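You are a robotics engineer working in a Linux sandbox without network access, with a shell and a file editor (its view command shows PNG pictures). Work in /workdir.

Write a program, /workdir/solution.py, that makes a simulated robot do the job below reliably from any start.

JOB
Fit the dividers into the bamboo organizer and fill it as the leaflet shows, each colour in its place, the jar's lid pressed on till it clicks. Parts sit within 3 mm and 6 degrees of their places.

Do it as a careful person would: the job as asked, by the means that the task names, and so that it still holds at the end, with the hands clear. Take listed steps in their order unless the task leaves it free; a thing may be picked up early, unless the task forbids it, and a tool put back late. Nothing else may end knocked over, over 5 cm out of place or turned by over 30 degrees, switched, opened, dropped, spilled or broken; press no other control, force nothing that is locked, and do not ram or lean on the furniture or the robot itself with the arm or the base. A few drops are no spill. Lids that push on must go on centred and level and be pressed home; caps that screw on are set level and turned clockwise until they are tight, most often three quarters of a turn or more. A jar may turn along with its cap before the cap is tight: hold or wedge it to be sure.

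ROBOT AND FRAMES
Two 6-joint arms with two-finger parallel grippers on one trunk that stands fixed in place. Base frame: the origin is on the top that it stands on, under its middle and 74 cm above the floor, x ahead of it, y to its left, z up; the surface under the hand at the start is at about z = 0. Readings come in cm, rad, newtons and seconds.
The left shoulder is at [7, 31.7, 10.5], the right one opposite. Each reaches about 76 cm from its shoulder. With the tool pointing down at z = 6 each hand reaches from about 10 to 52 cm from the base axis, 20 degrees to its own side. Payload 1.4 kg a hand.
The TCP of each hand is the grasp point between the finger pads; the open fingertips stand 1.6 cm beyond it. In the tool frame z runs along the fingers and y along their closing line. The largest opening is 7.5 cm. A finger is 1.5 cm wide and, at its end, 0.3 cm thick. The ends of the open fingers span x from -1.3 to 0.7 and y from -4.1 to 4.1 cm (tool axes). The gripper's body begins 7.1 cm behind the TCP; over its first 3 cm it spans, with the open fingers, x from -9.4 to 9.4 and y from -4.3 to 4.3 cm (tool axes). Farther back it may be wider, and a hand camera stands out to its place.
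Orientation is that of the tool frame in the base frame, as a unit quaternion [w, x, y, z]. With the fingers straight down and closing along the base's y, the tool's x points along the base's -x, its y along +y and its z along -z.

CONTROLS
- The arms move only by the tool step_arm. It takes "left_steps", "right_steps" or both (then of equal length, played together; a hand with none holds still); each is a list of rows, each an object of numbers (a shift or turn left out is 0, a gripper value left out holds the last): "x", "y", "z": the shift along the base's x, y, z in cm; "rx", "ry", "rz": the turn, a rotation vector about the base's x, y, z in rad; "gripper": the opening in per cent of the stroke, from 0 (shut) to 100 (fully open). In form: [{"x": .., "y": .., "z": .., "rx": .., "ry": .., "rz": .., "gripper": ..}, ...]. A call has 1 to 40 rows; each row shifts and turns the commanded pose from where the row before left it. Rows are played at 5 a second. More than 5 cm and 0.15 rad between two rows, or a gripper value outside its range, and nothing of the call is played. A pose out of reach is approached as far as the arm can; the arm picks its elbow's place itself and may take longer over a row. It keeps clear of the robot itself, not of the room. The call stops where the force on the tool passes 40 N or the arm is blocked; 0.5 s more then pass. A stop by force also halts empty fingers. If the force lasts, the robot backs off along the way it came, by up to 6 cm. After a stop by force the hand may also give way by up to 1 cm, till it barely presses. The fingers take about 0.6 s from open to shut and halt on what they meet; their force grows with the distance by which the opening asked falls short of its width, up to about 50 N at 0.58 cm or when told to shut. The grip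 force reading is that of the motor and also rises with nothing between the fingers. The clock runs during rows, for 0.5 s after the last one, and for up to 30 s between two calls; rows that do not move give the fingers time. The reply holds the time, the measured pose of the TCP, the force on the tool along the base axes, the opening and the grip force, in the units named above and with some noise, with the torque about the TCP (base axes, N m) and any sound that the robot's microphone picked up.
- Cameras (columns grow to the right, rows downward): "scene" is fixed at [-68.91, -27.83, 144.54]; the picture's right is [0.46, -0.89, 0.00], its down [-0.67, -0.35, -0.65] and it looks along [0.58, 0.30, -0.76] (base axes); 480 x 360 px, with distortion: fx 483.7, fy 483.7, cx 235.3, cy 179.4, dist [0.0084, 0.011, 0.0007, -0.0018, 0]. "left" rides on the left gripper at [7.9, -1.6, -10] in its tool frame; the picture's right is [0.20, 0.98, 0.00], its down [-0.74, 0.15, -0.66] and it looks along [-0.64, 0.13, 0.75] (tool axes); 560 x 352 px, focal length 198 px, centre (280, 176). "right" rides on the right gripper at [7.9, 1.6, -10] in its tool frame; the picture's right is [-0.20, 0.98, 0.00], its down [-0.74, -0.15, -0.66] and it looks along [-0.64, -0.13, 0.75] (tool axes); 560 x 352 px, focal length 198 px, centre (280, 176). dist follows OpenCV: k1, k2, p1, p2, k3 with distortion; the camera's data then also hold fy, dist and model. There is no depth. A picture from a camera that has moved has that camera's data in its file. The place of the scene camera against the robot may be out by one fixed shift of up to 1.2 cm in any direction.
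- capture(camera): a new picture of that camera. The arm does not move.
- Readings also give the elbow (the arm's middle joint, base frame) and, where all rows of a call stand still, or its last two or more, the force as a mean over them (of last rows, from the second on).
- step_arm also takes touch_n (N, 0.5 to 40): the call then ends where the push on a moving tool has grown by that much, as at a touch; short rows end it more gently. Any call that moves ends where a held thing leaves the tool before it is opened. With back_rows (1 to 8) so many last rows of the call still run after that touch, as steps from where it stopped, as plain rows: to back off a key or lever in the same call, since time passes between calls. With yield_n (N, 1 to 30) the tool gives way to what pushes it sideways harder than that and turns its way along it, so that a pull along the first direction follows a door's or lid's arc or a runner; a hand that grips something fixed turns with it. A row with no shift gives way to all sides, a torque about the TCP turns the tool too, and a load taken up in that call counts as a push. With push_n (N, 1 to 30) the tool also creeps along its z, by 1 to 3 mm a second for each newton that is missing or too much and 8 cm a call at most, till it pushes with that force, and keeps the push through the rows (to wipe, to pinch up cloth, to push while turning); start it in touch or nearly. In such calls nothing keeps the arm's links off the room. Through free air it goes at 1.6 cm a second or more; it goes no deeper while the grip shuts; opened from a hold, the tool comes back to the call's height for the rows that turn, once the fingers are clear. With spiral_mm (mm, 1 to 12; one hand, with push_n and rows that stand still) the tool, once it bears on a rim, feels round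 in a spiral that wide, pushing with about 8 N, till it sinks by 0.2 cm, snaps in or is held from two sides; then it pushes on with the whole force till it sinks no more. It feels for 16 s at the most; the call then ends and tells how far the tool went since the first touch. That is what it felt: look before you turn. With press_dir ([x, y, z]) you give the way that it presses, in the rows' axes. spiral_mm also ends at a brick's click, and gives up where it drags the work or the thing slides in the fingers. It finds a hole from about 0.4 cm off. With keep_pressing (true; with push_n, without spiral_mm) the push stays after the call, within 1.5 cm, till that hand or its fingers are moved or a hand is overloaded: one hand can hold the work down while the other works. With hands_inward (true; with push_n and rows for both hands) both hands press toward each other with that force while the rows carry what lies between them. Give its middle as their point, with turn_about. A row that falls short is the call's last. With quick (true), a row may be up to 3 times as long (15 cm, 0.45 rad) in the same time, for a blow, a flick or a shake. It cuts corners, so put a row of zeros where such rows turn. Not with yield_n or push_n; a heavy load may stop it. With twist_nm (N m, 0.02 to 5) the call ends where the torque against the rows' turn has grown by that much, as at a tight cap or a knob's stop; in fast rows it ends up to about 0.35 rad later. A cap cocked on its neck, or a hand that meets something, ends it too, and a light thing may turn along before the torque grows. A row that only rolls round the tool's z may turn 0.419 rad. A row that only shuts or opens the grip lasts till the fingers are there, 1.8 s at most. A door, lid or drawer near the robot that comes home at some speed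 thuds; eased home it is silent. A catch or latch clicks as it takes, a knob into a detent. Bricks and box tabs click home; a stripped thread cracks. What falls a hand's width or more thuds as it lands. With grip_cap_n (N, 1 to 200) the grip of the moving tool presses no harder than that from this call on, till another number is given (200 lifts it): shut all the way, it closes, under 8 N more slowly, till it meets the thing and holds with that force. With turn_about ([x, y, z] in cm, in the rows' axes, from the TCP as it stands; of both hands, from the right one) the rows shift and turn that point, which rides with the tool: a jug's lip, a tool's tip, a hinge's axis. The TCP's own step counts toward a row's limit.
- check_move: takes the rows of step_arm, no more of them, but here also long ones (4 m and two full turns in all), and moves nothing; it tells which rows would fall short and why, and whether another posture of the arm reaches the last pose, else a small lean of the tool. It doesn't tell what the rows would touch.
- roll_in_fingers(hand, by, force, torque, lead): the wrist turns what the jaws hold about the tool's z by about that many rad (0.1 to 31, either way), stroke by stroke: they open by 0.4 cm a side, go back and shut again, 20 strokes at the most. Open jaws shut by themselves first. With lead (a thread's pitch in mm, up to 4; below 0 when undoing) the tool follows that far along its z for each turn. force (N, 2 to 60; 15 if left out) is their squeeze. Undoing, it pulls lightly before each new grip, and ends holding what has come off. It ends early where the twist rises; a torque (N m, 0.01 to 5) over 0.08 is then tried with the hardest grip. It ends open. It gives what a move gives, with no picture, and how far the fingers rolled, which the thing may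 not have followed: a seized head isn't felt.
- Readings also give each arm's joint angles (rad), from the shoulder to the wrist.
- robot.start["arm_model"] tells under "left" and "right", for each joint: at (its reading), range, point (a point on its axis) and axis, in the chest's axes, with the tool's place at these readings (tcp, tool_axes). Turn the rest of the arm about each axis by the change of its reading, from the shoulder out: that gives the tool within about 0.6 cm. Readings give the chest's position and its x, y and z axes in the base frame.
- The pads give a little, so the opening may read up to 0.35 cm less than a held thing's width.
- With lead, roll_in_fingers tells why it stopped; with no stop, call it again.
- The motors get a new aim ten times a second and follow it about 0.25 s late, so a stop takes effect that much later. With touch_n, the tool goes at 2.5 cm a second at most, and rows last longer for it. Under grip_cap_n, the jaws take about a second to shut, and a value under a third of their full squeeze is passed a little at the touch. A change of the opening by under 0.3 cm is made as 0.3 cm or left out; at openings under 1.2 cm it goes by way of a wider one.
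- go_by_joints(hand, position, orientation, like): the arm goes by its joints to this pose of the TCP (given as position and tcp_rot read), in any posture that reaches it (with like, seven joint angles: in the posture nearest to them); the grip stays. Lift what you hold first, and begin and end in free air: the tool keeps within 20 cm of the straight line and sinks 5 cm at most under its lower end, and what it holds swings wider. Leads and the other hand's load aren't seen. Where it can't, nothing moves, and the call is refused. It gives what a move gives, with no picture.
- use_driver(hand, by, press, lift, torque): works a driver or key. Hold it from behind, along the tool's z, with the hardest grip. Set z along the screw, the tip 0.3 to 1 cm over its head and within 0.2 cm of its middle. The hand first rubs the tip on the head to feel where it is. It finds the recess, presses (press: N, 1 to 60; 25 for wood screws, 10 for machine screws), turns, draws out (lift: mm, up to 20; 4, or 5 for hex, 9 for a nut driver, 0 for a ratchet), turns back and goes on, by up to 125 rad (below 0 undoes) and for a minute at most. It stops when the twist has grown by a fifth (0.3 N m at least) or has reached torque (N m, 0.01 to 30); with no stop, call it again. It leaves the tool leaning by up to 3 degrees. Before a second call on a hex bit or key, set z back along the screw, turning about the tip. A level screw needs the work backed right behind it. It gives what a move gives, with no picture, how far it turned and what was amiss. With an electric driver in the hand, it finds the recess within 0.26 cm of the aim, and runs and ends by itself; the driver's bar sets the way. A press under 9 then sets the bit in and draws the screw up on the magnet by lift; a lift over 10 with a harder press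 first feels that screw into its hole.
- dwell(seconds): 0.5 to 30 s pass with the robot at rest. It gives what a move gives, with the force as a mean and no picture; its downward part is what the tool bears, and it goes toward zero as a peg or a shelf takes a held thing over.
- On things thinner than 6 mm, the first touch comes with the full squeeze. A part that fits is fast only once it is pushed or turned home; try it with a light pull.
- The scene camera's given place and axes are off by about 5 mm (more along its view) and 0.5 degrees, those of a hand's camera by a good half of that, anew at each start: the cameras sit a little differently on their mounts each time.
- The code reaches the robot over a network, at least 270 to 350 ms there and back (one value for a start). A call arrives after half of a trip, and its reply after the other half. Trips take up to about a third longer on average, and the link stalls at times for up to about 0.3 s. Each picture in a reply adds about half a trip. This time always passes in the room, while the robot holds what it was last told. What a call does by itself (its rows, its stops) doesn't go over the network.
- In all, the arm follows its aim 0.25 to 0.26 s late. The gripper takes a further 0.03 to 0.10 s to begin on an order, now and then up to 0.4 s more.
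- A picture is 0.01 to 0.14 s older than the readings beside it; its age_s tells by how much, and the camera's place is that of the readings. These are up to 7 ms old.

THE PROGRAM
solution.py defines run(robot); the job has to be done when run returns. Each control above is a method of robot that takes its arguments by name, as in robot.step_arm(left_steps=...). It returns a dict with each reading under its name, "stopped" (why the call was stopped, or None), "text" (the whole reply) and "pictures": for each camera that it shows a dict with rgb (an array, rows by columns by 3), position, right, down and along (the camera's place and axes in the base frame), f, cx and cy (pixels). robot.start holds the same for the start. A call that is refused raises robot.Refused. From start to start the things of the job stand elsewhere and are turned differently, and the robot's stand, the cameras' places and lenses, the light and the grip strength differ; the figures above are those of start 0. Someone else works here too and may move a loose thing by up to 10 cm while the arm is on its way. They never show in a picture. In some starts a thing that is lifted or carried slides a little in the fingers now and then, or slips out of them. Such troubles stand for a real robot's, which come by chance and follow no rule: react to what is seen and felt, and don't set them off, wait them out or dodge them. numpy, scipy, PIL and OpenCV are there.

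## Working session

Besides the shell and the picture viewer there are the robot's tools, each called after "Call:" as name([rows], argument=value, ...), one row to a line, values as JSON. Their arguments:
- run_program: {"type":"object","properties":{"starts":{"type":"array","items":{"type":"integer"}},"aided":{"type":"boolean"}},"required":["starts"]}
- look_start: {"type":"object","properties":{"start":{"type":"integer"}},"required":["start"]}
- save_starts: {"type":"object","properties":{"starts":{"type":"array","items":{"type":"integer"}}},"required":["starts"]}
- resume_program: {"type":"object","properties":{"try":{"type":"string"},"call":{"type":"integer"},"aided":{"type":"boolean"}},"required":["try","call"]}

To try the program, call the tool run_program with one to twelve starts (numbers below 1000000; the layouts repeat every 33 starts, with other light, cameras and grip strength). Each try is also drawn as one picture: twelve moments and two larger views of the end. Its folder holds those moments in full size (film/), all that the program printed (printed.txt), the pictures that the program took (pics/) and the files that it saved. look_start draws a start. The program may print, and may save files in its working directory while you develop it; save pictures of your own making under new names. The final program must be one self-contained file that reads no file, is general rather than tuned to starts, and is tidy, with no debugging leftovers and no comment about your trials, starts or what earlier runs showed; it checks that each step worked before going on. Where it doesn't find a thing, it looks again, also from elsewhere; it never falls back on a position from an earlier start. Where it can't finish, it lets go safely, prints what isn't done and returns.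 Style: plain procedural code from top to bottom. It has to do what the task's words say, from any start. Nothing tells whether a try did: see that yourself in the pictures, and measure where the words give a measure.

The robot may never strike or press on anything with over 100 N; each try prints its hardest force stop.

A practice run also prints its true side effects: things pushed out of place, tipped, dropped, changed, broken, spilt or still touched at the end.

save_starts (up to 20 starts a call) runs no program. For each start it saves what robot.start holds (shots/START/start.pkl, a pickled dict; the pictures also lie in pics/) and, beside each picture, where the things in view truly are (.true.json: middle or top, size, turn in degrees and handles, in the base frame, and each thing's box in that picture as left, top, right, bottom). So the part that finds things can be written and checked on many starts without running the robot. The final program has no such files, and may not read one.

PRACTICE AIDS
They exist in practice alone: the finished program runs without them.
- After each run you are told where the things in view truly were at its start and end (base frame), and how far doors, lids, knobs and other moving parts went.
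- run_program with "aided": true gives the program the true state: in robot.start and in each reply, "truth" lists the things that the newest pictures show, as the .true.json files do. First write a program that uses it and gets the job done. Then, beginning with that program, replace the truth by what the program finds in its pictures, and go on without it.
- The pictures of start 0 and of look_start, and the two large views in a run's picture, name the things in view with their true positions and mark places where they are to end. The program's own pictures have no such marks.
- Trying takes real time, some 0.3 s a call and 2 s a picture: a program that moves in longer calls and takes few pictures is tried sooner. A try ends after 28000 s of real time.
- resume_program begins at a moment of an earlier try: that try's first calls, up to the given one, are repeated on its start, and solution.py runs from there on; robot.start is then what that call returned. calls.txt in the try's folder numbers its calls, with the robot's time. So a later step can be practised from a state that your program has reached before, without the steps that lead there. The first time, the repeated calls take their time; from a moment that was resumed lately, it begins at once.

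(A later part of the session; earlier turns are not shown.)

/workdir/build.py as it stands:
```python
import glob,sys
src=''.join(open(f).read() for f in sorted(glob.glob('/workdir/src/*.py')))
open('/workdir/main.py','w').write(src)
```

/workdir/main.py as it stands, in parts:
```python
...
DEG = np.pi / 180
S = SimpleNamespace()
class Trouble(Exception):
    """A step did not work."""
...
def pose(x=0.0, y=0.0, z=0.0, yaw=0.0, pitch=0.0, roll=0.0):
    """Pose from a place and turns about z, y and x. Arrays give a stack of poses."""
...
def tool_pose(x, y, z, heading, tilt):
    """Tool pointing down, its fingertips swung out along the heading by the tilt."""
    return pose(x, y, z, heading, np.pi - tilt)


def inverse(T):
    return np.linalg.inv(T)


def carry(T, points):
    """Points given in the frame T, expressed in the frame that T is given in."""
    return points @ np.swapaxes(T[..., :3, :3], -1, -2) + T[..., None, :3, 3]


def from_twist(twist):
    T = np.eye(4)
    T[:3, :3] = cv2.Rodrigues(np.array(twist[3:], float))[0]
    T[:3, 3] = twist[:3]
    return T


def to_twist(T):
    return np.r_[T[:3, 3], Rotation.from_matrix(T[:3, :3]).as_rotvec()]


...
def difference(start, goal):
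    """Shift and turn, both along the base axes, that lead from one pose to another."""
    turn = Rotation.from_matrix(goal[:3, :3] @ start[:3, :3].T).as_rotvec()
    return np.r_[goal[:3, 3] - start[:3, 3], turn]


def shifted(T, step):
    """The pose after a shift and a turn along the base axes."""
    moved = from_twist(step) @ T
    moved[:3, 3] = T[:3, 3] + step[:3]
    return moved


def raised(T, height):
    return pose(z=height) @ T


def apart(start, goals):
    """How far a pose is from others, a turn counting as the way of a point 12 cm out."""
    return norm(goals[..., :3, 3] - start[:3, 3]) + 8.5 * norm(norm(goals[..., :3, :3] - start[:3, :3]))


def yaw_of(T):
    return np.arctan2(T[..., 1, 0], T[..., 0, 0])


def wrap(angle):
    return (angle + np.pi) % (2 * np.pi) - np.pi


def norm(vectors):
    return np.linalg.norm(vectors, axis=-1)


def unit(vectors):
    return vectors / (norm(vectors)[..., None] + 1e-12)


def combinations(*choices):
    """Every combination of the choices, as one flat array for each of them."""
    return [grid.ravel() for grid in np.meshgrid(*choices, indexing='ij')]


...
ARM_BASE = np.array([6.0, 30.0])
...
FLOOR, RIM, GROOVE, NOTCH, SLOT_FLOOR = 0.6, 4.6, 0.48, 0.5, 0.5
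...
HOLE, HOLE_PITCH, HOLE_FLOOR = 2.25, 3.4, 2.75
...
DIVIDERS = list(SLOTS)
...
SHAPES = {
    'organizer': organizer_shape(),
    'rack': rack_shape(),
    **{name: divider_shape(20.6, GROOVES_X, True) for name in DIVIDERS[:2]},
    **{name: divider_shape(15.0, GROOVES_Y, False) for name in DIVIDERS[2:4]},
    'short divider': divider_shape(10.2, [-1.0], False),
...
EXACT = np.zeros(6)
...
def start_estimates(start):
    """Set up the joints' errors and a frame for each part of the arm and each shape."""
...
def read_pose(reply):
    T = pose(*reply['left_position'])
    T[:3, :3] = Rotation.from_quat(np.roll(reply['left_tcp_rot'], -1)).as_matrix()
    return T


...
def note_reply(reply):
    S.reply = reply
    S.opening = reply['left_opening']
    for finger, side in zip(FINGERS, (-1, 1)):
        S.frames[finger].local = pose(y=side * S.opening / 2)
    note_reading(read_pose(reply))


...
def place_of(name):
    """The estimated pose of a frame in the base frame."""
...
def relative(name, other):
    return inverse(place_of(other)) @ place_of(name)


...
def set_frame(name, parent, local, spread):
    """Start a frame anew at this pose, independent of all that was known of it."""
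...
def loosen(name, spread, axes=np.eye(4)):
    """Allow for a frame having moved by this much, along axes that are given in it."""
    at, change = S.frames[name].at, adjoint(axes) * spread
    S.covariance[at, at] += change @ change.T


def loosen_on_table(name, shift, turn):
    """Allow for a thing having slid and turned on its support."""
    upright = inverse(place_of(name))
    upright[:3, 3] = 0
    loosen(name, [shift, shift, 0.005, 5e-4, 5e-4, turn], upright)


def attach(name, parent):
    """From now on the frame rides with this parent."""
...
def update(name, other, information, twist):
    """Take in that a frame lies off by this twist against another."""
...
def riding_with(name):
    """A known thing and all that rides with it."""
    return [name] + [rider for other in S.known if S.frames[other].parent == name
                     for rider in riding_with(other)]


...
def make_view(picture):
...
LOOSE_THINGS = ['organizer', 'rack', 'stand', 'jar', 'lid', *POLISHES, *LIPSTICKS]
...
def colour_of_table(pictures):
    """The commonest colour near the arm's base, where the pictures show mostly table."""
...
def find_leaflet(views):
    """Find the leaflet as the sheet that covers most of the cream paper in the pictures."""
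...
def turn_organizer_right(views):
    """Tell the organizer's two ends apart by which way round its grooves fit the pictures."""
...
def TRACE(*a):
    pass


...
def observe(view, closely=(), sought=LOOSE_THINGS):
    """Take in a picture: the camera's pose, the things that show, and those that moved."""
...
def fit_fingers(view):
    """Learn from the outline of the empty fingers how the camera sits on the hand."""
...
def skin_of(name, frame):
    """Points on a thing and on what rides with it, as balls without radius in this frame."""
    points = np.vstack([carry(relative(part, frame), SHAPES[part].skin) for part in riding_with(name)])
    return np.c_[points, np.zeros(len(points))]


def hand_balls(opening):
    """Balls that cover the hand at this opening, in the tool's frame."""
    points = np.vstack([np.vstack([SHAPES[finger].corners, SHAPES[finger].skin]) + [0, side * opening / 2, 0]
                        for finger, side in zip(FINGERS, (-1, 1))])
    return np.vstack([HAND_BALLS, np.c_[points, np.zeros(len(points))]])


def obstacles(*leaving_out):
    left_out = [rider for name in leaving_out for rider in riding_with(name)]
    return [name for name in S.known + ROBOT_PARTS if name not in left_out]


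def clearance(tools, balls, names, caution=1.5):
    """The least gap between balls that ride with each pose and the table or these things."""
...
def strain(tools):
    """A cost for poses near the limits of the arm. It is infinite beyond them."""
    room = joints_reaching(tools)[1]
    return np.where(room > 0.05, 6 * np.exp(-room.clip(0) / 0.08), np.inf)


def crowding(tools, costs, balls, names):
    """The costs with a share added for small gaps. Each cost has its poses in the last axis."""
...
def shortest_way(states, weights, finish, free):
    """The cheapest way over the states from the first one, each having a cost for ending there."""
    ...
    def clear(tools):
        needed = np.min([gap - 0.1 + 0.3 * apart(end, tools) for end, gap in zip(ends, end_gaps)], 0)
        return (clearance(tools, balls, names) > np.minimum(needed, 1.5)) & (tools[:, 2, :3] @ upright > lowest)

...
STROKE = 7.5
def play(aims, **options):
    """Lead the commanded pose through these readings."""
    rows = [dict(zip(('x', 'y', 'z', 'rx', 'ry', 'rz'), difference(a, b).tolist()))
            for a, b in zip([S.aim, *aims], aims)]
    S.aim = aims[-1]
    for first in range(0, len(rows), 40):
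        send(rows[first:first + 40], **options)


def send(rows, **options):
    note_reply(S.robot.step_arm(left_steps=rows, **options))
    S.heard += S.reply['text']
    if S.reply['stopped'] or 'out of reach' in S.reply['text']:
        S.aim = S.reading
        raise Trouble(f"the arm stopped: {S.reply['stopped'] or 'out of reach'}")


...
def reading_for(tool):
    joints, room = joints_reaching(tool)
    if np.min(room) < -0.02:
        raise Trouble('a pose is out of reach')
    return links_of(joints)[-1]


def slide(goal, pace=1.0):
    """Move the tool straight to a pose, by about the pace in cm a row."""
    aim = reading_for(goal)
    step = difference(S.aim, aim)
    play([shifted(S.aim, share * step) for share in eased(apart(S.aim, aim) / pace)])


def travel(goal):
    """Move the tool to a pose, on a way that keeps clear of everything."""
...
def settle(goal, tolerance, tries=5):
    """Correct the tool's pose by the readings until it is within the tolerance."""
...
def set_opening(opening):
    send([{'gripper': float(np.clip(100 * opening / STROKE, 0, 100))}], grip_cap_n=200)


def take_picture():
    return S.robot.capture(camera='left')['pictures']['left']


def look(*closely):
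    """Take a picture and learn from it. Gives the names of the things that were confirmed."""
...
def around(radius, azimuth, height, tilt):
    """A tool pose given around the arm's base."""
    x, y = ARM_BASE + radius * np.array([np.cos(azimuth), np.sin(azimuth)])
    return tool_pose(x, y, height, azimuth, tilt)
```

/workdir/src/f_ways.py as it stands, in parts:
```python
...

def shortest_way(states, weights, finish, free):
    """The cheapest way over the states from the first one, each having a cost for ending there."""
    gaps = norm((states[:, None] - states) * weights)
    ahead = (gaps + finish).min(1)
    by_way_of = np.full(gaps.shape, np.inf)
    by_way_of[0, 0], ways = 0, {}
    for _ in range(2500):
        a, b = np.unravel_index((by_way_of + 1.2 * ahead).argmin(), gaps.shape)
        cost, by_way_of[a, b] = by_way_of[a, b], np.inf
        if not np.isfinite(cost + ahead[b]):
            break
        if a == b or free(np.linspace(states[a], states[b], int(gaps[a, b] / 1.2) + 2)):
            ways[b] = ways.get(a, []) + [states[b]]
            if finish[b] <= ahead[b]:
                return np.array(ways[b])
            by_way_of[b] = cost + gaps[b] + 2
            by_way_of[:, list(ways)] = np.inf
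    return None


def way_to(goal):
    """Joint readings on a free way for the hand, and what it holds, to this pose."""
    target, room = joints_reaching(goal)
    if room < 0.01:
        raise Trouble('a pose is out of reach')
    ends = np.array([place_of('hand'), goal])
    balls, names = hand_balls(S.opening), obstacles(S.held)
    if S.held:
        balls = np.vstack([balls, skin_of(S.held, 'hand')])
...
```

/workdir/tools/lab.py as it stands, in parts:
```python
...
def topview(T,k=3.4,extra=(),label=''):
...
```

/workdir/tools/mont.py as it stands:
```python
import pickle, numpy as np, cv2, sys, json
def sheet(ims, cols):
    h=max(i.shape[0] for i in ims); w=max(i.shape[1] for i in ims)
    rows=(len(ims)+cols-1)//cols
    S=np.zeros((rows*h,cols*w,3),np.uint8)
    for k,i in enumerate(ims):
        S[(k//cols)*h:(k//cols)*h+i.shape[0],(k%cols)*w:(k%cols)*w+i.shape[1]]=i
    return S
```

View /workdir/v/a.png

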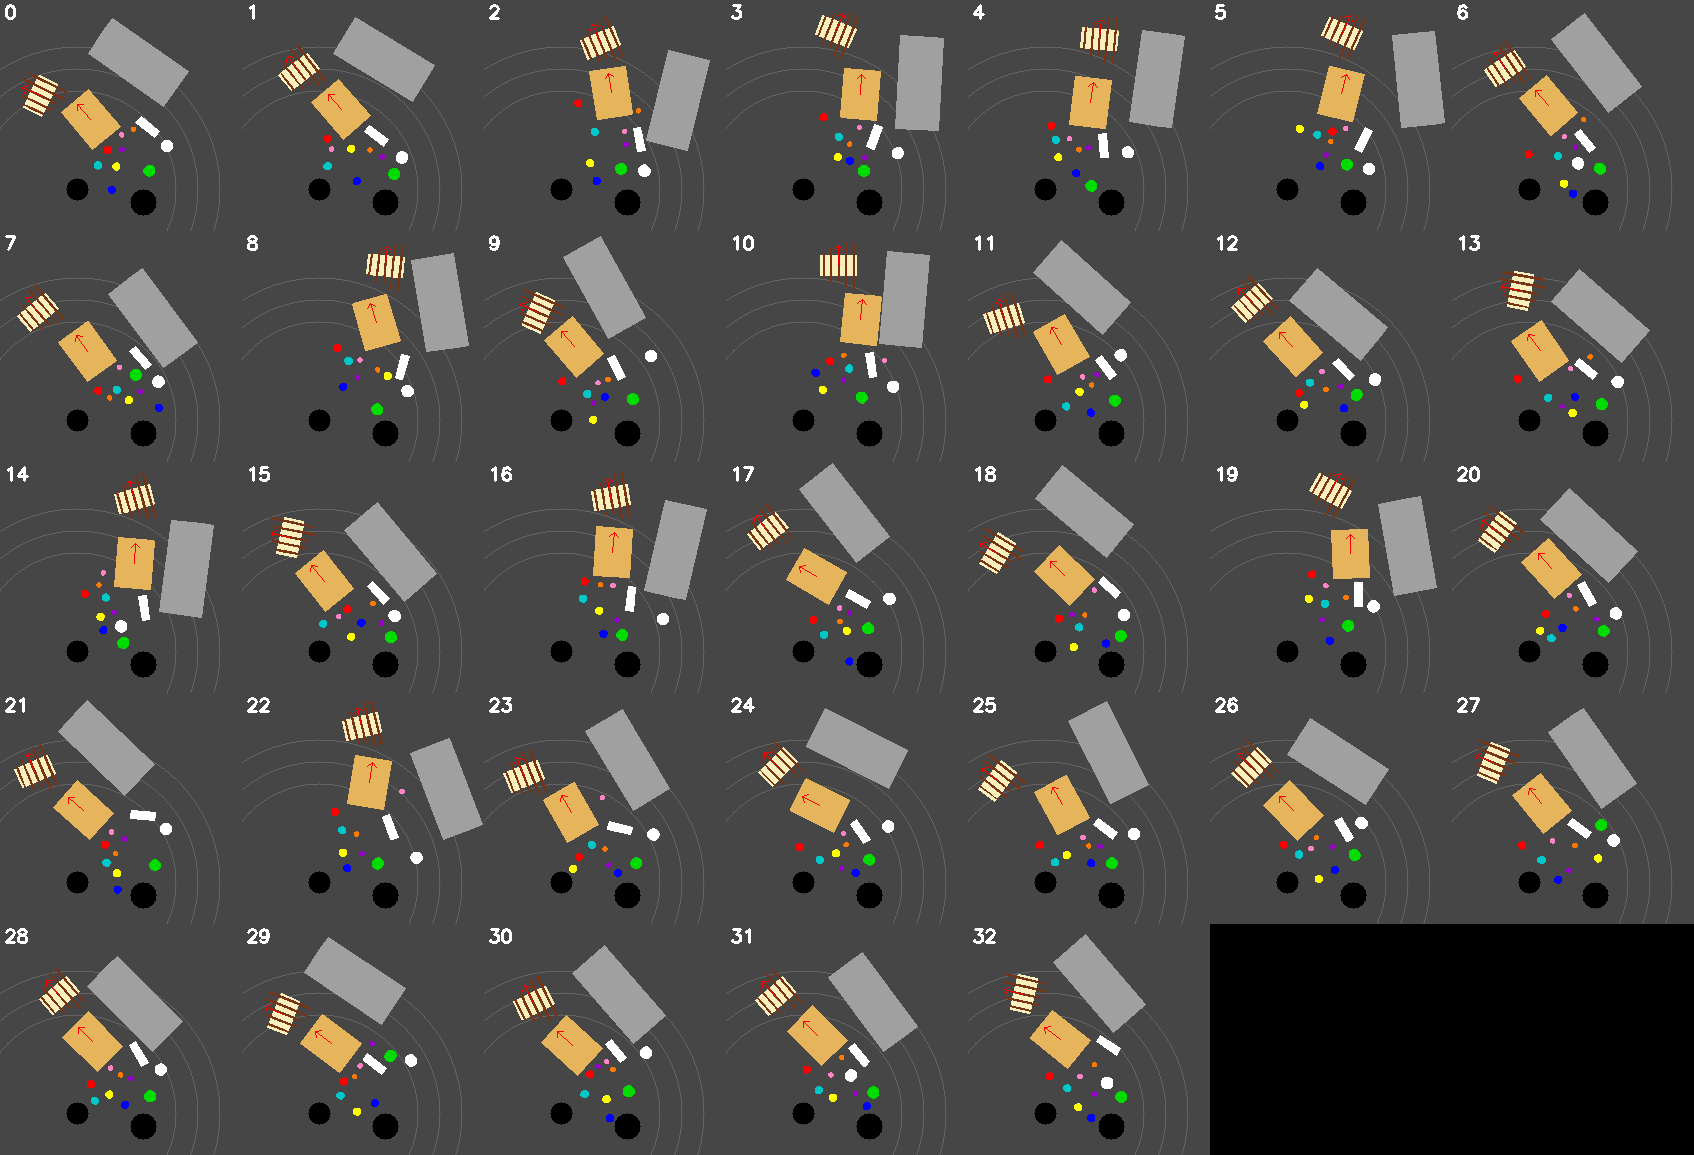

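```bash
cd /workdir && export OMP_NUM_THREADS=1 OPENBLAS_NUM_THREADS=1 && cat > src/h_grips.py <<'E'


# ---------------------------------------------------------------- grips

BACK, FAR_BACK = pose(z=-3.0), pose(z=-7.0)
TILTS = np.array([-12, 0, 8, 16, 24, 32, 40]) * DEG


def grip_at(x, y, z, heading, tilt, roll=0.0):
    """The tool's pose with the middle of its pads at this point."""
    return tool_pose(x, y, z, heading, tilt) @ pose(roll=roll) @ pose(0.1, 0, -0.7)


def part(name, home, place, entry, width, depth):
    """Where a part belongs, how high it has to be to go in, and how it can be gripped.

    The grips are given in its frame. Those in one row differ by turns that leave it the same.
    """
    half = SHAPES[name].half
    if name in DIVIDERS:
        spots, turns = np.arange(1.3 - half[0], half[0] - 1, 0.6), [0]
    elif name == 'stand':
        spots, turns = np.array([-1.7, 0, 1.7]), [0, np.pi]
    else:
        spots, turns = [0], np.arange(24) * 15 * DEG
    x, heading, tilt = combinations(spots, [0, np.pi] if name in DIVIDERS else [0], TILTS)
    turns = pose(yaw=turns)
    grips = grip_at(x, 0, 2 * half[2] - depth + 0.72 * np.cos(tilt) + 0.6 * abs(np.sin(tilt)), heading, tilt)
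    return SimpleNamespace(home=home, place=place, entry=entry, width=width, turns=turns,
                           grips=turns @ grips[:, None],
                           costs=0.25 * abs(x) + np.square((tilt - 12 * DEG) / (20 * DEG)))


PARTS = {name: part(name, *data) for name, data in {
    'first long divider': ('organizer', pose(0, -3.0, FLOOR), 4.0, 0.4, 1.7),
    'second long divider': ('organizer', pose(0, 1.4, FLOOR), 4.0, 0.4, 1.7),
    'first cross divider': ('organizer', pose(-5.8, 0, FLOOR, np.pi / 2), 4.0, 0.4, 1.7),
    'second cross divider': ('organizer', pose(-1.4, 0, FLOOR, np.pi / 2), 4.0, 0.4, 1.7),
    'short divider': ('organizer', pose(4.4, 2.4, FLOOR, np.pi / 2), 4.0, 0.4, 1.7),
    'red polish': ('organizer', pose(-8.0, -5.2, FLOOR), 4.0, 1.58, 2.8),
    'teal polish': ('organizer', pose(-3.6, -5.2, FLOOR), 4.0, 1.58, 2.8),
    'yellow polish': ('organizer', pose(-8.0, -0.8, FLOOR), 4.0, 1.58, 2.8),
    'blue polish': ('organizer', pose(-3.6, -0.8, FLOOR), 4.0, 1.58, 2.8),
    'stand': ('organizer', pose(4.4, -5.2, FLOOR), 4.0, 3.6, 1.15),
    'pink lipstick': ('stand', pose(-HOLE_PITCH, 0, HOLE_FLOOR), 2.65, 1.98, 2.6),
    'orange lipstick': ('stand', pose(0, 0, HOLE_FLOOR), 2.65, 1.98, 2.6),
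    'purple lipstick': ('stand', pose(HOLE_PITCH, 0, HOLE_FLOOR), 2.65, 1.98, 2.6),
    'jar': ('organizer', pose(7.3, 4.4, FLOOR), 4.0, 5.0, 2.4),
    'lid': ('jar', pose(0, 0, 6.3), 0.7, 5.2, 1.05),
}.items()}


def seat_of(name):
    return place_of(PARTS[name].home) @ PARTS[name].place


def wide_for(width):
    return min(width + 1.8, STROKE)


def loose_for(width):
    return max(width + 0.8, 1.3)


def effort(tools, rise):
    """The strain of reaching these poses and of those that much higher."""
    return np.maximum(strain(tools), strain(raised(tools, rise)))


def cost_of_grips(tools, rise, opening, names):
    """The cost of going to these tool poses from behind and of rising from them."""
    costs = np.maximum(effort(tools, rise), strain(tools @ BACK))
    ways = np.stack([tools, tools @ pose(z=-1.5), tools @ BACK, raised(tools, rise / 2), raised(tools, rise)], -3)
    return crowding(ways, costs, hand_balls(opening), names)


def choose_grip(name):
    """The grip that suits both where the part is and where it belongs."""
    item = PARTS[name]
    to_take = cost_of_grips(place_of(name) @ item.grips, lift_for(name), wide_for(item.width), obstacles())
    to_put = cost_of_grips(seat_of(name) @ item.grips, item.entry + 1.2, loose_for(item.width), obstacles(name))
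    costs = to_take + (to_put.min(1) + item.costs)[:, None]
    if not np.isfinite(costs.min()):
        raise Trouble(f'there is no grip for the {name}')
    TRACE('grip', name, costs.min(), item.grips.reshape(-1, 4, 4)[costs.argmin()])
    return item.grips.reshape(-1, 4, 4)[costs.argmin()]


def lift_for(name):
    """How far a part is lifted straight up: out of the rack, a cell or a hole."""
    return PARTS[name].entry + 1 if S.frames[name].parent == PARTS[name].home else 2.2


def close_on(name, grip, width, force):
    """Go to a thing, guided by the camera, and close the fingers on it."""
    set_opening(wide_for(width))
    far = place_of(name) @ grip @ FAR_BACK
    if np.isfinite(strain(far)) and clearance(far[None], hand_balls(S.opening), obstacles())[0] > 1:
        travel(far)
        look(name)
        if name in S.lost:
            raise Trouble(f'the {name} is not where it was')
    expected = place_of(name)
    travel(expected @ grip @ BACK)
    for _ in range(2):
        if name not in look(name) or norm(difference(expected, place_of(name))[:3]) > 2:
            raise Trouble(f'the {name} is not where it was')
        settle(place_of(name) @ grip @ BACK, 0.15)
    slide(place_of(name) @ grip, 0.7)
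    look(name)
    settle(place_of(name) @ grip, 0.12)
    send([{'gripper': 0.0}] + [{}] * 4, grip_cap_n=force)
    TRACE('closed', name, S.opening, S.reply['left_gripper_force'])
    if not width - 0.9 < S.opening < width + 0.5 or S.opening < 0.08:
        set_opening(wide_for(width))
        slide(place_of('hand') @ BACK)
        raise Trouble(f'the fingers missed the {name}')
    S.held = name


def pick_up(name):
    grip, lift = choose_grip(name), lift_for(name)
    close_on(name, grip, PARTS[name].width, 30)
    # The pads centre and square the part. It keeps only its offset in their plane.
    offset = to_twist(relative(name, 'hand') @ grip) * [1, 0, 1, 0, 1, 0]
    set_frame(name, 'hand', from_twist(offset) @ inverse(grip), EXACT)
    loosen(name, [0.12, 0.01, 0.08, 0.004, 0.02, 0.003], relative('hand', name))
    slide(raised(place_of('hand'), lift), 0.5)
    look()


def let_go(width):
    """Open the fingers a little and draw them back from what they held."""
    name, S.held = S.held, None
    attach(name, None)
    send([{'gripper': 100 * loose_for(width) / STROKE}] + [{}] * 2)
    slide(place_of('hand') @ BACK, 0.6)
E
cat > src/j_drag.py <<'E'


# ---------------------------------------------------------------- sliding the organizer and the rack

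SLIDE_WEIGHTS = np.array([1, 1, 12])


def on_table(states):
    return pose(*states[..., :2].T, 0, states[..., 2])


def wall_grips():
    """Grips on the organizer's four walls, with their costs."""
    side, along, turn, tilt = combinations(range(4), [-0.7, -0.35, 0, 0.35, 0.7], [0, np.pi], TILTS[1::2])
    out, half = np.where(side % 2, 10.5, 7.7), np.where(side % 2, 7.2, 10)
    grips = pose(yaw=side * np.pi / 2) @ grip_at(along * half, out, RIM - 1.4, turn, tilt)
    return grips, 3 * abs(along) + 2 * tilt


def clamp_grips():
    """Grips that clamp two neighbouring dividers, and with them the rack, with their costs."""
    pairs = np.array([(-5.1, 5.1), (-1.7, 7.5), (1.7, 7.5), (5.1, 10.3)])
    pair, along, turn, tilt, roll = combinations(range(4), [-1, -0.5, 0, 0.5, 1], [0, np.pi],
                                                 np.array([10, 25, 38, 46, 53]) * DEG, [-0.15, 0, 0.15])
    x, y = along * (pairs[pair, 1] - 1.0), pairs[pair, 0]
    return grip_at(x, y, 3.5, turn, tilt, roll), 0.3 * np.hypot(x, y) + 3 * tilt + 40 * abs(roll)


def effort_for(name, places, rise):
    """The least cost of gripping a part at each of these places, whatever stands around."""
    item = PARTS[name]
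    grips = item.grips[::3 if name in DIVIDERS else 1, ::3 if len(item.turns) > 2 else 1]
    costs = effort(places[:, None, None] @ grips, rise).min(2) + item.costs[::3 if name in DIVIDERS else 1]
    return costs.min(1)


def organizer_cost(places):
    """How badly each pose suits the organizer for being filled."""
    costs = sum(effort_for(name, places @ PARTS[name].place, 5.5) for name in DIVIDERS[::2] + ['stand'])
    costs += sum(effort_for(name, places @ PARTS[name].place, 5.5) for name in ('red polish', 'jar'))
    rack = place_of('rack')[:2, 3] - ARM_BASE
    lane = ARM_BASE + np.linspace(36, min(norm(rack), 62), 8)[:, None] * unit(rack)
    near = norm(places[:, None, :2, 3] - lane).min(1)
    return 6 * costs + 3 * (20 - near).clip(0)


def rack_cost(places):
    """How badly each pose suits the rack for taking out the dividers."""
    costs = [effort_for(name, places @ S.frames[name].local, 2.5) for name in riding_with('rack')[1:]]
    return 20 * (np.max(costs, 0) - 2.0).clip(0)


def way_on_table(name, cost_of, goals):
    """Poses along a free way on which a thing slides to where it costs least."""
    start = np.r_[place_of(name)[:2, 3], yaw_of(place_of(name))]
    body, names = skin_of(name, name), obstacles(name)
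    body[:, 2] = 1.35
    hull = body[ConvexHull(body[:, :2]).vertices]
    body = np.vstack([np.linspace(a, b, int(norm(b - a) / 1.2) + 1, endpoint=False)
                      for a, b in zip(hull, np.roll(hull, 1, 0))])
    first_gap = clearance(place_of(name)[None], body, names)[0]

    def free(states):
        needed = np.minimum(first_gap - 0.15 + 0.1 * norm((states - start) * SLIDE_WEIGHTS), 0.9)
        supported = (states[:, :2] @ S.table[:, :2].T + S.table[:, 2]).max(1) < 3
        return supported & (clearance(on_table(states), body, names) > needed)

    random = np.random.default_rng(0)
    ends = goals[random.integers(len(goals), size=3000)]
    ends[:, 2] = start[2] + wrap(ends[:, 2] - start[2])
    states = start + random.uniform(-0.3, 1.6, (3000, 1)).clip(0, 1) * (ends - start)
    states += random.normal(size=states.shape) * [5, 5, 0.3] * random.uniform(0, 1.3, (3000, 1))
    states = np.vstack([start, ends[:1], states])
    states = np.vstack([start, states[free(states)][1:500]])
    finish = cost_of(on_table(states)).clip(0, 300)
    for _ in range(3):
        way = shortest_way(states, SLIDE_WEIGHTS, finish, lambda line: free(line).all())
        if way is not None:
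            steps = [np.linspace(a, b, int(norm((b - a) * SLIDE_WEIGHTS) / 0.8) + 2)[1:]
                     for a, b in zip(way, way[1:])]
            return on_table(np.vstack([start, *steps]))
    raise Trouble(f'the {name} is hemmed in')


def best_handle(name, way, grips, costs, width):
    """The grip that takes a thing farthest along a way, and the part of the way that it covers."""
    costs = costs + cost_of_grips(way[0] @ grips, 0.3, wide_for(width), obstacles())
    grips, costs = grips[np.isfinite(costs)], costs[np.isfinite(costs)]
    reached = np.zeros(len(grips), int)
    for k in range(1, len(way)):
        going = np.flatnonzero(reached == k - 1)
        tools = way[k] @ grips[going]
        fine = np.isfinite(strain(tools) + strain(tools @ BACK))
        if k % 2 and fine.any():
            fine[fine] = clearance(tools[fine], hand_balls(loose_for(width)), obstacles(name)) > 0.5
        reached[going[fine]] = k
    if not reached.any():
        raise Trouble(f'there is no grip for sliding the {name}')
    best = np.argmax(reached + 15 * (reached == len(way) - 1) - costs - 1e3 * (reached == 0))
    TRACE('handle', name, (reached[best], len(way) - 1, costs[best]), grips[best])
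    return grips[best], way[:reached[best] + 1]


def drag(name, cost_of, goals):
    """Slide the organizer by a wall, or the rack by two dividers, to where it costs least."""
    (grips, costs), width, force = (wall_grips(), 1.0, 30) if name == 'organizer' else (clamp_grips(), 3.7, 8)
    for _ in range(6):
        way = way_on_table(name, cost_of, goals)
        ends = cost_of(way[[0, -1]]).clip(0, 300)
        TRACE('way', name, ends, way)
        if ends[0] - ends[1] < 8:
            return
        grip, way = best_handle(name, way, grips, costs, width)
        close_on(name, grip, width, force)
        attach(name, 'hand')
        start, first = inverse(place_of(name)) @ place_of('hand'), to_twist(inverse(way[0]) @ place_of(name))
        fading = np.linspace(1, 0, len(way))
        play([reading_for(raised(place @ from_twist(share * first) @ start, 0.15))
              for place, share in zip(way, fading)] + [reading_for(way[-1] @ start)])
        let_go(width)
        place = place_of(name)
        set_frame(name, None, pose(*place[:2, 3], 0, yaw_of(place)), EXACT)
        loosen_on_table(name, 0.7, 0.08)
        look()


def work_places(name):
    """Poses around the arm's base, as x, y and turn, that may suit the organizer or the rack."""
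    out = place_of(name)[:2, 3] - ARM_BASE
    radii, turns = ([34, 38, 42, 46], [-55, -40, -25]) if name == 'organizer' else ([44, 48, 52], [-15, 0, 15])
    radius, azimuth, turn = combinations(radii, np.arange(-12, 40 if name == 'organizer' else 13, 4) * DEG, turns)
    azimuth = azimuth + np.arctan2(out[1], out[0])
    return np.c_[ARM_BASE + radius[:, None] * np.c_[np.cos(azimuth), np.sin(azimuth)], azimuth + np.pi + turn * DEG]


def known_table():
    """The edges of the part of the table that is known, since things stand on it."""
    feet = [carry(place_of(name), SHAPES[name].corners) for name in S.known + ['trunk', 'arm base']]
    return ConvexHull(np.vstack(feet)[:, :2]).equations
E
python3 build.py; cat > tools/fake.py <<'E'
from lab import *
ALL=pickle.load(open('/workdir/tools/layouts.pkl','rb'))
class Fake:
    def __init__(s,start): s.start=start; s.T=read_pose(start); s.op=7.5; s.t=0; s.n=0
    def step_arm(s,left_steps,**k):
        s.n+=1
        for r in left_steps:
            st=np.array([r.get(a,0) for a in('x','y','z','rx','ry','rz')]); assert norm(st[:3])<5 and norm(st[3:])<0.15,st
            s.T=shifted(s.T,st); s.t+=.2
            if 'gripper' in r: s.op=r['gripper']*.075 or s.width
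        return dict(left_position=s.T[:3,3],left_tcp_rot=np.roll(Rotation.from_matrix(s.T[:3,:3]).as_quat(),1),left_opening=s.op,left_contact_force=[0,0,0],left_gripper_force=0,stopped=None,text='click',t=s.t)
def setup(n,noise=0,seed=0):
    start=pickle.load(open(f'/workdir/shots/{n}/start.pkl','rb')); T=ALL[n]; rng=np.random.default_rng(seed)
    start_estimates(start); S.robot=Fake(start); S.aim=S.reading; S.held=None; S.heard=''
    for k in LOOSE_THINGS+['leaflet']:
        e=rng.normal(size=3)*noise*(4 if k=='leaflet' else 1)
        set_frame(k,None,T[k]@pose(e[0],e[1],0,e[2]*.02),EXACT); S.known.append(k)
    S.known+=DIVIDERS; S.table=known_table()
M.look=lambda *a:set(S.known)
oc=M.close_on
def co(name,grip,width,force): S.robot.width=width; oc(name,grip,width,force)
M.close_on=co
def polar(T):
    o=T[:2,3]-ARM_BASE; az=np.arctan2(o[1],o[0]); return 'r%.0f az%.0f h%.0f'%(norm(o),az/DEG,wrap(yaw_of(T)+np.pi-az)/DEG)
def tilt(G): return np.arctan2(G[:2,2]@-G[:2,0],-G[2,2]*norm(G[:2,0]))/DEG
msg=[]
def tr(k,name,a,b):
    if k=='grip': msg.append('%s%.1f'%(name[:2],a))
    if k=='handle': msg.append('[%s %d/%d c%.0f t%.0f]'%(name[:3],*a,tilt(b)))
M.TRACE=tr
def state(): return {k:place_of(k) for k in S.known if k not in DIVIDERS or 1}
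if __name__=='__main__':
  ims=[]
  for n in map(int,sys.argv[1:]) if sys.argv[1:] else range(33):
    setup(n); msg.clear(); t0=time.time()
    try:
        travel(around(27,0,17,.4))
        for k,c in (('organizer',organizer_cost),('rack',rack_cost)):
            M.drag(k,c,work_places(k)); msg.append(polar(place_of(k))+' c%.0f'%c(place_of(k)[None])[0])
        ims.append(topview(state(),2.2,label=str(n),extra=[(carry(ALL[n][k],SHAPES[k].middle+SHAPES[k].half*np.array([[1,1,0],[1,-1,0],[-1,-1,0],[-1,1,0]])),(0,255,0)) for k in('organizer','rack')]))
        for k in PARTS:
            choose_grip(k); set_frame(k,PARTS[k].home,PARTS[k].place,EXACT)
    except Trouble as e: msg.append('!!! '+str(e))
    print(n,' '.join(m for m in msg if m[0]=='[' or m[0]=='!' or ' ' in m or float(m[2:])>4),'%.0fs'%(time.time()-t0),flush=True)
  cv2.imwrite('/workdir/v/a.png',sheet(ims,7))
E
cd tools; timeout 550 python3 fake.py 0 1 2 3 8 9 13
```

```text
0 r32 az-11 h51 c5 r46 az21 h43 c0 !!! there is no grip for the first cross divider 1s
1 [org 5/5 c0 t0] r40 az-20 h58 c6 r54 az10 h28 c5 !!! there is no grip for the first cross divider 1s
2 [org 7/7 c1 t16] r45 az-29 h49 c38 [rac 6/27 c13 t46] [rac 20/20 c6 t38] r56 az-4 h-11 c0 !!! there is no grip for the first cross divider 2s
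3 [org 4/4 c1 t16] r49 az-32 h36 c43 [rac 21/21 c6 t53] r58 az-7 h-1 c0 !!! there is no grip for the first cross divider 2s
8 !!! the organizer is hemmed in 9s
9 [org 10/10 c0 t0] r32 az-19 h43 c8 [rac 3/3 c2 t25] r48 az12 h50 c0 !!! there is no grip for the first cross divider 2s
13 [org 15/15 c0 t0] r25 az-17 h22 c18 [rac 15/15 c11 t25] r52 az6 h29 c0 fi4.4 !!! there is no grip for the second cross divider 2s
```

```bash
cd /workdir && export OMP_NUM_THREADS=1 OPENBLAS_NUM_THREADS=1 && python3 - <<'E'
p='src/j_drag.py'; s=open(p).read()
old=s[s.index("def effort_for"):s.index("def organizer_cost")]
new='''def effort_for(name, places, rise):
    """The least cost of gripping a part at each of these places, whatever stands around."""
    grips, costs = PARTS[name].grips[:, ::3], PARTS[name].costs
    if name in DIVIDERS:
        # The hand can only take a divider from the end of the rack that faces the arm.
        rack = place_of('rack')
        usable = np.flatnonzero(grips[:, 0, 0, 0] * (rack[:2, 0] @ (rack[:2, 3] - ARM_BASE)) < 0)[::2]
        grips, costs = grips[usable], costs[usable]
    return (effort(places[:, None, None] @ grips, rise).min(2) + costs).min(1)


'''
s=s.replace(old,new)
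open(p,'w').write(s)
E
python3 build.py; cd tools; cat > map.py <<'E'
from fake import *
setup(0)
hs=np.arange(-105,31,15); print('    ',hs)
for r in range(26,56,3):
    P=pose(6+r,30,0,np.pi+hs*DEG); set_frame('rack',None,pose(0,100,0,-np.pi/2),EXACT); print(r,organizer_cost(P).clip(0,999).astype(int))
setup(0)
hs=np.arange(-60,76,15); print('    ',hs)
for r in range(40,64,3):
    P=pose(6+r,30,0,np.pi+hs*DEG); print(r,rack_cost(P).clip(0,999).astype(int))
E
python3 map.py;  timeout 550 python3 fake.py 0 1 2 3 8 9 13
```

```text
     [-105  -90  -75  -60  -45  -30  -15    0   15   30]
26 [  5   5   5   6  12 999 999 999 999 999]
29 [  5   6   6   6  15 999 999 999 999 999]
32 [  7   8   8   7  18 999 999 999 999 999]
35 [ 10  14  12   9  21 999 999 999 999 999]
38 [ 16 999  25  15  27 999 999 999 999 999]
41 [ 31 999 999  21  37 999 999 999 999 999]
44 [999 999 999  36 999 999 999 999 999 999]
47 [999 999 999 999 999 999 999 999 999 999]
50 [999 999 999 999 999 999 999 999 999 999]
53 [999 999 999 999 999 999 999 999 999 999]
     [-60 -45 -30 -15   0  15  30  45  60  75]
40 [0 0 0 0 0 0 0 0 0 0]
43 [ 0  0  0  0  0  0  0  0  0 15]
46 [  2   0   0   0   0   0   0   0   2 999]
49 [ 76   0   0   0   0   0   0   0  68 999]
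52 [999  22   0   0   0   0   0  22 999 999]
55 [999 999  12   0   0   0  12  58 999 999]
58 [999 999  40  10   0   9  33 999 999 999]
61 [999 999 999  26  11  26  54 999 999 999]
0 [org 30/30 c0 t0] r34 az-15 h-56 c8 r46 az21 h43 c0 st4.2 2s
1 !!! the organizer is hemmed in 8s
2 !!! the organizer is hemmed in 8s
3 !!! the organizer is hemmed in 8s
8 !!! the organizer is hemmed in 8s
9 !!! the organizer is hemmed in 8s
13 [org 26/26 c0 t0] r31 az-14 h-48 c39 [rac 15/15 c11 t25] r52 az6 h29 c0 3s
```

```bash
cd /workdir && export OMP_NUM_THREADS=1 OPENBLAS_NUM_THREADS=1 && sed -i 's/PARTS\[name\].grips\[:, ::3\], PARTS/PARTS[name].grips[:, ::1 if name == "stand" else 3], PARTS/' src/j_drag.py && sed -i "s/\"stand\"/'stand'/" src/j_drag.py && python3 build.py; cd tools; python3 map.py | head -11;  timeout 550 python3 fake.py 0 1 2 3 8 9 13
```

```text
     [-105  -90  -75  -60  -45  -30  -15    0   15   30]
26 [ 5  5  5  4  3  3  4  5  8 22]
29 [ 5  6  5  4  3  3  4  4  8 24]
32 [ 7  8  6  4  3  3  4  5  9 26]
35 [10 14 10  5  4  4  6  8 11 28]
38 [16 37 22  9  6  7 11 20 17 31]
41 [ 31 999 999  14  11  13  24 999  28  37]
44 [999 999 999  25  18  20  50 999 999  43]
47 [999 999 999  44  32  39 999 999 999 999]
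50 [999 999 999 999  57 999 999 999 999 999]
53 [999 999 999 999 999 999 999 999 999 999]
0 [org 14/14 c0 t0] r34 az-12 h-0 c7 r46 az21 h43 c0 2s
1 !!! the organizer is hemmed in 9s
2 !!! the organizer is hemmed in 8s
3 !!! the organizer is hemmed in 8s
8 !!! the organizer is hemmed in 9s
9 !!! the organizer is hemmed in 9s
13 [org 25/25 c0 t0] r34 az-21 h-25 c19 [rac 15/15 c11 t25] r52 az6 h29 c0 2s
```

```bash
cd /workdir && export OMP_NUM_THREADS=1 OPENBLAS_NUM_THREADS=1 && python3 - <<'E'
p='src/f_ways.py'; s=open(p).read()
old=s[s.index("def shortest_way"):s.index("def way_to")]
new='''def shortest_way(states, weights, finish, free):
    """The cheapest way over the states from the first one, each having a cost for ending there."""
    gaps = norm((states[:, None] - states) * weights)
    ahead = (gaps + finish).min(1)
    by_way_of = np.full(gaps.shape, np.inf)
    by_way_of[0, 0], ways, best, least = 0, {}, None, np.inf
    for _ in range(2500):
        a, b = np.unravel_index((by_way_of + 1.2 * ahead).argmin(), gaps.shape)
        cost, by_way_of[a, b] = by_way_of[a, b], np.inf
        if cost + ahead[b] >= least:
            break
        if a == b or free(np.linspace(states[a], states[b], int(gaps[a, b] / 1.2) + 2)):
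            ways[b] = ways.get(a, []) + [states[b]]
            if cost + finish[b] < least:
                best, least = np.array(ways[b]), cost + finish[b]
            by_way_of[b] = np.where(gaps[b] <= np.sort(gaps[b])[:40].max() if b else True, cost + gaps[b] + 2, np.inf)
            by_way_of[b, finish.argmin()] = cost + gaps[b, finish.argmin()] + 2
            by_way_of[:, list(ways)] = np.inf
    return best


'''
open(p,'w').write(s.replace(old,new))
p='src/j_drag.py'; s=open(p).read()
old=s[s.index("    for _ in range(3):\n        way = shortest_way"):s.index("def best_handle")]
new='''    way = shortest_way(states, SLIDE_WEIGHTS, finish, lambda line: free(line).all())
    steps = [np.linspace(a, b, int(norm((b - a) * SLIDE_WEIGHTS) / 0.8) + 2)[1:] for a, b in zip(way, way[1:])]
    return on_table(np.vstack([start, *steps]))


'''
s=s.replace(old,new)
open(p,'w').write(s)
E
python3 build.py; cd tools;  timeout 570 python3 fake.py
```

```text
0 [org 14/14 c0 t0] r34 az-12 h-0 c7 r46 az21 h43 c0 2s
1 [org 10/10 c0 t0] [org 22/22 c1 t0] r38 az-22 h-43 c7 r54 az10 h28 c5 3s
2 [org 19/19 c2 t16] [org 4/4 c1 t16] r46 az-28 h-36 c60 [rac 10/19 c6 t53] [rac 10/10 c5 t38] r59 az-6 h-0 c0 st4.4 5s
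3 [org 21/21 c1 t32] [org 3/3 c1 t16] r44 az-30 h-39 c37 [rac 20/20 c6 t53] r58 az-8 h-1 c0 3s
4 [org 19/19 c1 t16] r41 az-32 h-29 c48 [rac 20/20 c13 t53] r58 az-15 h2 c0 4s
5 [org 29/29 c1 t0] [org 5/5 c0 t0] r40 az-5 h-47 c40 [rac 22/22 c6 t53] r58 az-22 h-2 c0 sh7.3 4s
6 [org 27/27 c0 t0] r38 az-19 h-38 c9 [rac 2/2 c3 t25] r55 az11 h21 c0 3s
7 [org 13/13 c0 t0] r31 az-15 h9 c6 r52 az20 h20 c0 3s
8 [org 26/26 c2 t16] r48 az-39 h-32 c61 !!! there is no grip for sliding the rack 4s
9 [org 11/11 c0 t0] r33 az-12 h13 c26 [rac 5/5 c2 t25] r50 az15 h42 c0 3s
10 [org 45/45 c1 t16] r31 az4 h-44 c31 [rac 18/18 c6 t53] r58 az-12 h-1 c0 3s
11 [org 11/11 c0 t0] r34 az-12 h4 c7 r50 az22 h-4 c0 2s
12 [org 11/11 c0 t0] r31 az-5 h10 c26 [rac 3/3 c3 t25] r55 az18 h20 c0 se4.1 sh5.2 3s
13 [org 25/25 c0 t0] r34 az-21 h-25 c19 [rac 15/15 c11 t25] r52 az6 h29 c0 3s
14 [org 24/24 c2 t16] [org 6/6 c1 t16] r43 az-35 h-54 c46 [rac 6/23 c14 t53] [rac 19/19 c12 t53] r58 az-12 h5 c0 st4.6 5s
15 [org 25/25 c0 t0] r34 az-16 h-25 c9 [rac 8/8 c3 t38] r51 az14 h37 c0 3s
16 [org 36/36 c2 t16] r39 az-3 h-25 c39 [rac 22/22 c12 t53] r57 az-23 h8 c0 3s
17 [org 24/24 c0 t0] r32 az-17 h-5 c6 [rac 3/3 c3 t25] r56 az16 h15 c0 3s
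18 [org 15/15 c0 t0] r32 az-8 h5 c6 r49 az26 h33 c0 3s
19 [org 45/45 c3 t16] r43 az-2 h-33 c47 !!! there is no grip for sliding the rack 3sTraceback (most recent call last):
  File "/workdir/tools/fake.py", line 39, in <module>
    M.drag(k,c,work_places(k)); msg.append(polar(place_of(k))+' c%.0f'%c(place_of(k)[None])[0])
    ~~~~~~^^^^^^^^^^^^^^^^^^^^
  File "/workdir/main.py", line 1453, in drag
    close_on(name, grip, width, force)
    ~~~~~~~~^^^^^^^^^^^^^^^^^^^^^^^^^^
  File "/workdir/tools/fake.py", line 21, in co
    def co(name,grip,width,force): S.robot.width=width; oc(name,grip,width,force)
                                                        ~~^^^^^^^^^^^^^^^^^^^^^^^
  File "/workdir/main.py", line 1302, in close_on
    travel(far)
    ~~~~~~^^^^^
  File "/workdir/main.py", line 1167, in travel
    play(aims)
    ~~~~^^^^^^
  File "/workdir/main.py", line 1129, in play
    send(rows[first:first + 40], **options)
    ~~~~^^^^^^^^^^^^^^^^^^^^^^^^^^^^^^^^^^^
  File "/workdir/main.py", line 1133, in send
    note_reply(S.robot.step_arm(left_steps=rows, **options))
               ~~~~~~~~~~~~~~~~^^^^^^^^^^^^^^^^^^^^^^^^^^^^
  File "/workdir/tools/fake.py", line 8, in step_arm
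    st=np.array([r.get(a,0) for a in('x','y','z','rx','ry','rz')]); assert norm(st[:3])<5 and norm(st[3:])<0.15,st
                                                                           ^^^^^^^^^^^^^^^^^^^^^^^^^^^^^^^^^^^^
AssertionError: [ 1.48  1.49  0.24  0.02 -0.07  0.13]
```

View /workdir/v/a.png

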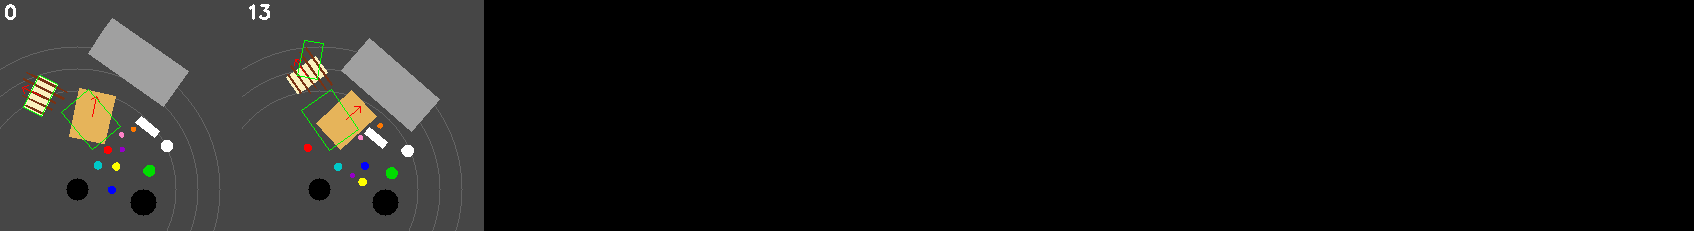

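```bash
cd /workdir && export OMP_NUM_THREADS=1 OPENBLAS_NUM_THREADS=1 && python3 - <<'E'
p='src/g_moves.py'; s=open(p).read()
old=s[s.index("    rows = [dict(zip(('x'"):s.index("    S.aim = aims[-1]")]
new='''    rows = []
    for step in map(difference, [S.aim, *aims], aims):
        count = int(max(norm(step[:3]) / 4.5, norm(step[3:]) / 0.14)) + 1
        rows += [dict(zip(('x', 'y', 'z', 'rx', 'ry', 'rz'), (step / count).tolist()))] * count
'''
open(p,'w').write(s.replace(old,new))
E
cat > src/i_put.py <<'E'


# ---------------------------------------------------------------- putting parts in

def tool_over_seat(name, height, offset=np.eye(4)):
    """The tool's pose that holds the part this high over its seat."""
    return raised(seat_of(name) @ offset @ S.turn @ relative('hand', name), height)


def off_seat(name):
    """The part's shift and turn away from its seat, along the seat's axes."""
    offsets = inverse(seat_of(name)) @ place_of(name) @ inverse(PARTS[name].turns)
    offset = to_twist(offsets[np.trace(offsets, axis1=1, axis2=2).argmax()])
    return offset * [1, 1, 1, 1, 1, len(PARTS[name].turns) <= 2]


def bring_over_seat(name):
    item = PARTS[name]
    tools = seat_of(name) @ item.turns @ relative('hand', name)
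    costs = cost_of_grips(tools, item.entry + 1.2, loose_for(item.width), obstacles(name))
    if not np.isfinite(costs.min()):
        raise Trouble(f'the {name} cannot be put in as it is held')
    S.turn = item.turns[(costs + 0.02 * apart(place_of('hand'), tools)).argmin()]
    travel(tool_over_seat(name, item.entry + 1.2))
    for height, tolerance in ((0.7, 0.15), (0.25, 0.08), (0.25, 0.06)):
        look(item.home)
        settle(tool_over_seat(name, item.entry + height), tolerance)
E
cat > src/y_survey.py <<'E'


# ---------------------------------------------------------------- the survey

# Poses for looking round: radius and azimuth about the arm's base, height and tilt.
NEAR_LOOKS = [(27, 25, 17, 22), (27, -10, 17, 22), (23, -20, 15, 6), (27, -45, 17, 22), (23, -50, 15, 6),
              (22, -80, 15, 6), (16, -70, 14.5, 0), (16, -25, 14.5, 0), (23, 10, 15, 6)]
FAR_LOOKS = [(42, 12, 15, 30), (44, -14, 15, 34), (38, -35, 15, 22), (36, -58, 15, 22), (30, -78, 15, 15)]


def go_and_look_from(radius, azimuth, height, tilt):
    travel(around(radius, azimuth * DEG, height, tilt * DEG))
    return take_picture()


def missing():
    return [name for name in LOOSE_THINGS if name not in S.known or name in S.lost]


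def survey():
    """Look over the table and find everything on it."""
    pictures = [go_and_look_from(*place) for place in NEAR_LOOKS]
    S.table_colour = colour_of_table(pictures)
    views = [make_view(pictures[k]) for k in (2, 8, 1, 0, 3, 4, 5, 7, 6)]
    for view in views[:3]:
        fit_fingers(view)
    for view in views[:5]:
        observe(view, sought=['organizer'])
    if 'organizer' not in S.known:
        raise Trouble('the organizer was not found')
    find_leaflet(views[:7])
    turn_organizer_right(views[:4])
    for view in views:
        observe(view)
    note_reply(S.reply)
    out = place_of('organizer')[:2, 3] - ARM_BASE
    views = []
    for aside in (8, -8):
        views.append(make_view(go_and_look_from(norm(out) - 3, np.arctan2(out[1], out[0]) / DEG + aside, 13, 32)))
        observe(views[-1])
    turn_organizer_right(views)
    for view in views:
        observe(view)
    for place in FAR_LOOKS:
        if missing():
            observe(make_view(go_and_look_from(*place)))
    S.table = known_table()
E
cat > tools/devrun.py <<'E'
"""dev harness: counts calls, logs to log.txt, stores snapshots"""
import sys,pickle,os,time,traceback,copy; sys.path.insert(0,'/workdir'); sys.path.insert(0,'/workdir/tools')
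os.environ['OMP_NUM_THREADS']='1'
import main as M
from main import *
np.set_printoptions(precision=2,suppress=True,linewidth=200)
D=SimpleNamespace(n=0,looks=0,truth=None,t0=time.time())
def log(*a):
    with open('log.txt','a') as f: print('%4d'%D.n,*a,file=f)
def snapshot():
    return {k:v for k,v in vars(S).items() if k not in('robot','reply')}|{'reply':{k:v for k,v in S.reply.items() if k!='pictures'},'calls':D.n,'looks':D.looks}
def save(tag): pickle.dump(snapshot(),open(f'snap_{tag}.pkl','wb')); log('SNAP',tag)
def restore(path):
    d=pickle.load(open(path,'rb')); D.n=d.pop('calls'); D.looks=d.pop('looks'); vars(S).update(d)
class Wrap:
    def __init__(s,r): s.r=r; s.start=r.start; s.Refused=r.Refused
    def step_arm(s,**k):
        D.n+=1; r=s.r.step_arm(**k)
        if r['stopped']: log('STOP',r['stopped'])
        for w in ('click','thud','crack'):
            if w in r['text']: log('SOUND',[l for l in r['text'].split('\n') if w in l])
        return r
    def capture(s,**k):
        D.n+=1; r=s.r.capture(**k); D.truth=r.get('truth'); D.looks+=1
        if k['camera']=='left':
            d=snapshot(); d['covariance']=d['covariance']; p=dict(r['pictures']['left'])
            pickle.dump((d,p,D.truth),open('look_%04d.pkl'%D.n,'wb'))
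        return r
def polar(T):
    o=T[:2,3]-ARM_BASE; az=np.arctan2(o[1],o[0]); return 'r%.0f az%.0f h%.0f'%(norm(o),az/DEG,wrap(yaw_of(T)+np.pi-az)/DEG)
def tilt(G): return np.arctan2(G[:2,2]@-G[:2,0],-G[2,2]*norm(G[:2,0]))/DEG
def trace(k,name,a,b):
    if k=='grip': log('grip',name,'cost %.1f'%a,b[:3,3],'tilt %.0f'%tilt(b))
    elif k=='handle': log('handle',name,np.array(a),b[:3,3],'tilt %.0f'%tilt(b))
    elif k=='way': log('way',name,a,polar(b[0]),'->',polar(b[-1]))
    elif k=='flip': log('flip',np.array(name))
    elif k in SHAPES or k=='fingers': pass
    else: log(k,name,a,b)
M.TRACE=trace
def begin(robot,snap=None):
    S.robot=Wrap(robot)
    if snap: restore(snap)
    else: start_estimates(robot.start); S.aim=S.reading; S.held=None; S.heard=''
def deg(t): return np.r_[t[:3],t[3:]/DEG]
def status(name):
    log('  off',deg(off_seat(name)),'lag',difference(S.aim,S.reading)[:3],'F',np.array(S.reply['left_contact_force']),'op %.2f'%S.opening,'inhand',deg(to_twist(inverse(D.grip)@relative(name,'hand'))) if S.held else '')
E
cat > solution.py <<'E'
import sys; sys.path.insert(0,'/workdir/tools')
from devrun import *
def run(robot):
    begin(robot)
    try:
        survey(); log('missing',missing()); save('survey')
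        for k,c in (('organizer',organizer_cost),('rack',rack_cost)):
            drag(k,c,work_places(k)); save(k)
        name=DIVIDERS[0]
        pick_up(name); D.grip=relative(name,'hand'); bring_over_seat(name); save('over'); status(name)
        h=4.25
        for i in range(16):
            h=max(off_seat(name)[2]-0.35,-0.1); slide(tool_over_seat(name,h)); look('organizer'); status(name)
    except Exception: log(traceback.format_exc())
    log('time',time.time()-D.t0)
E
python3 build.py
```

```text
(no output)
```

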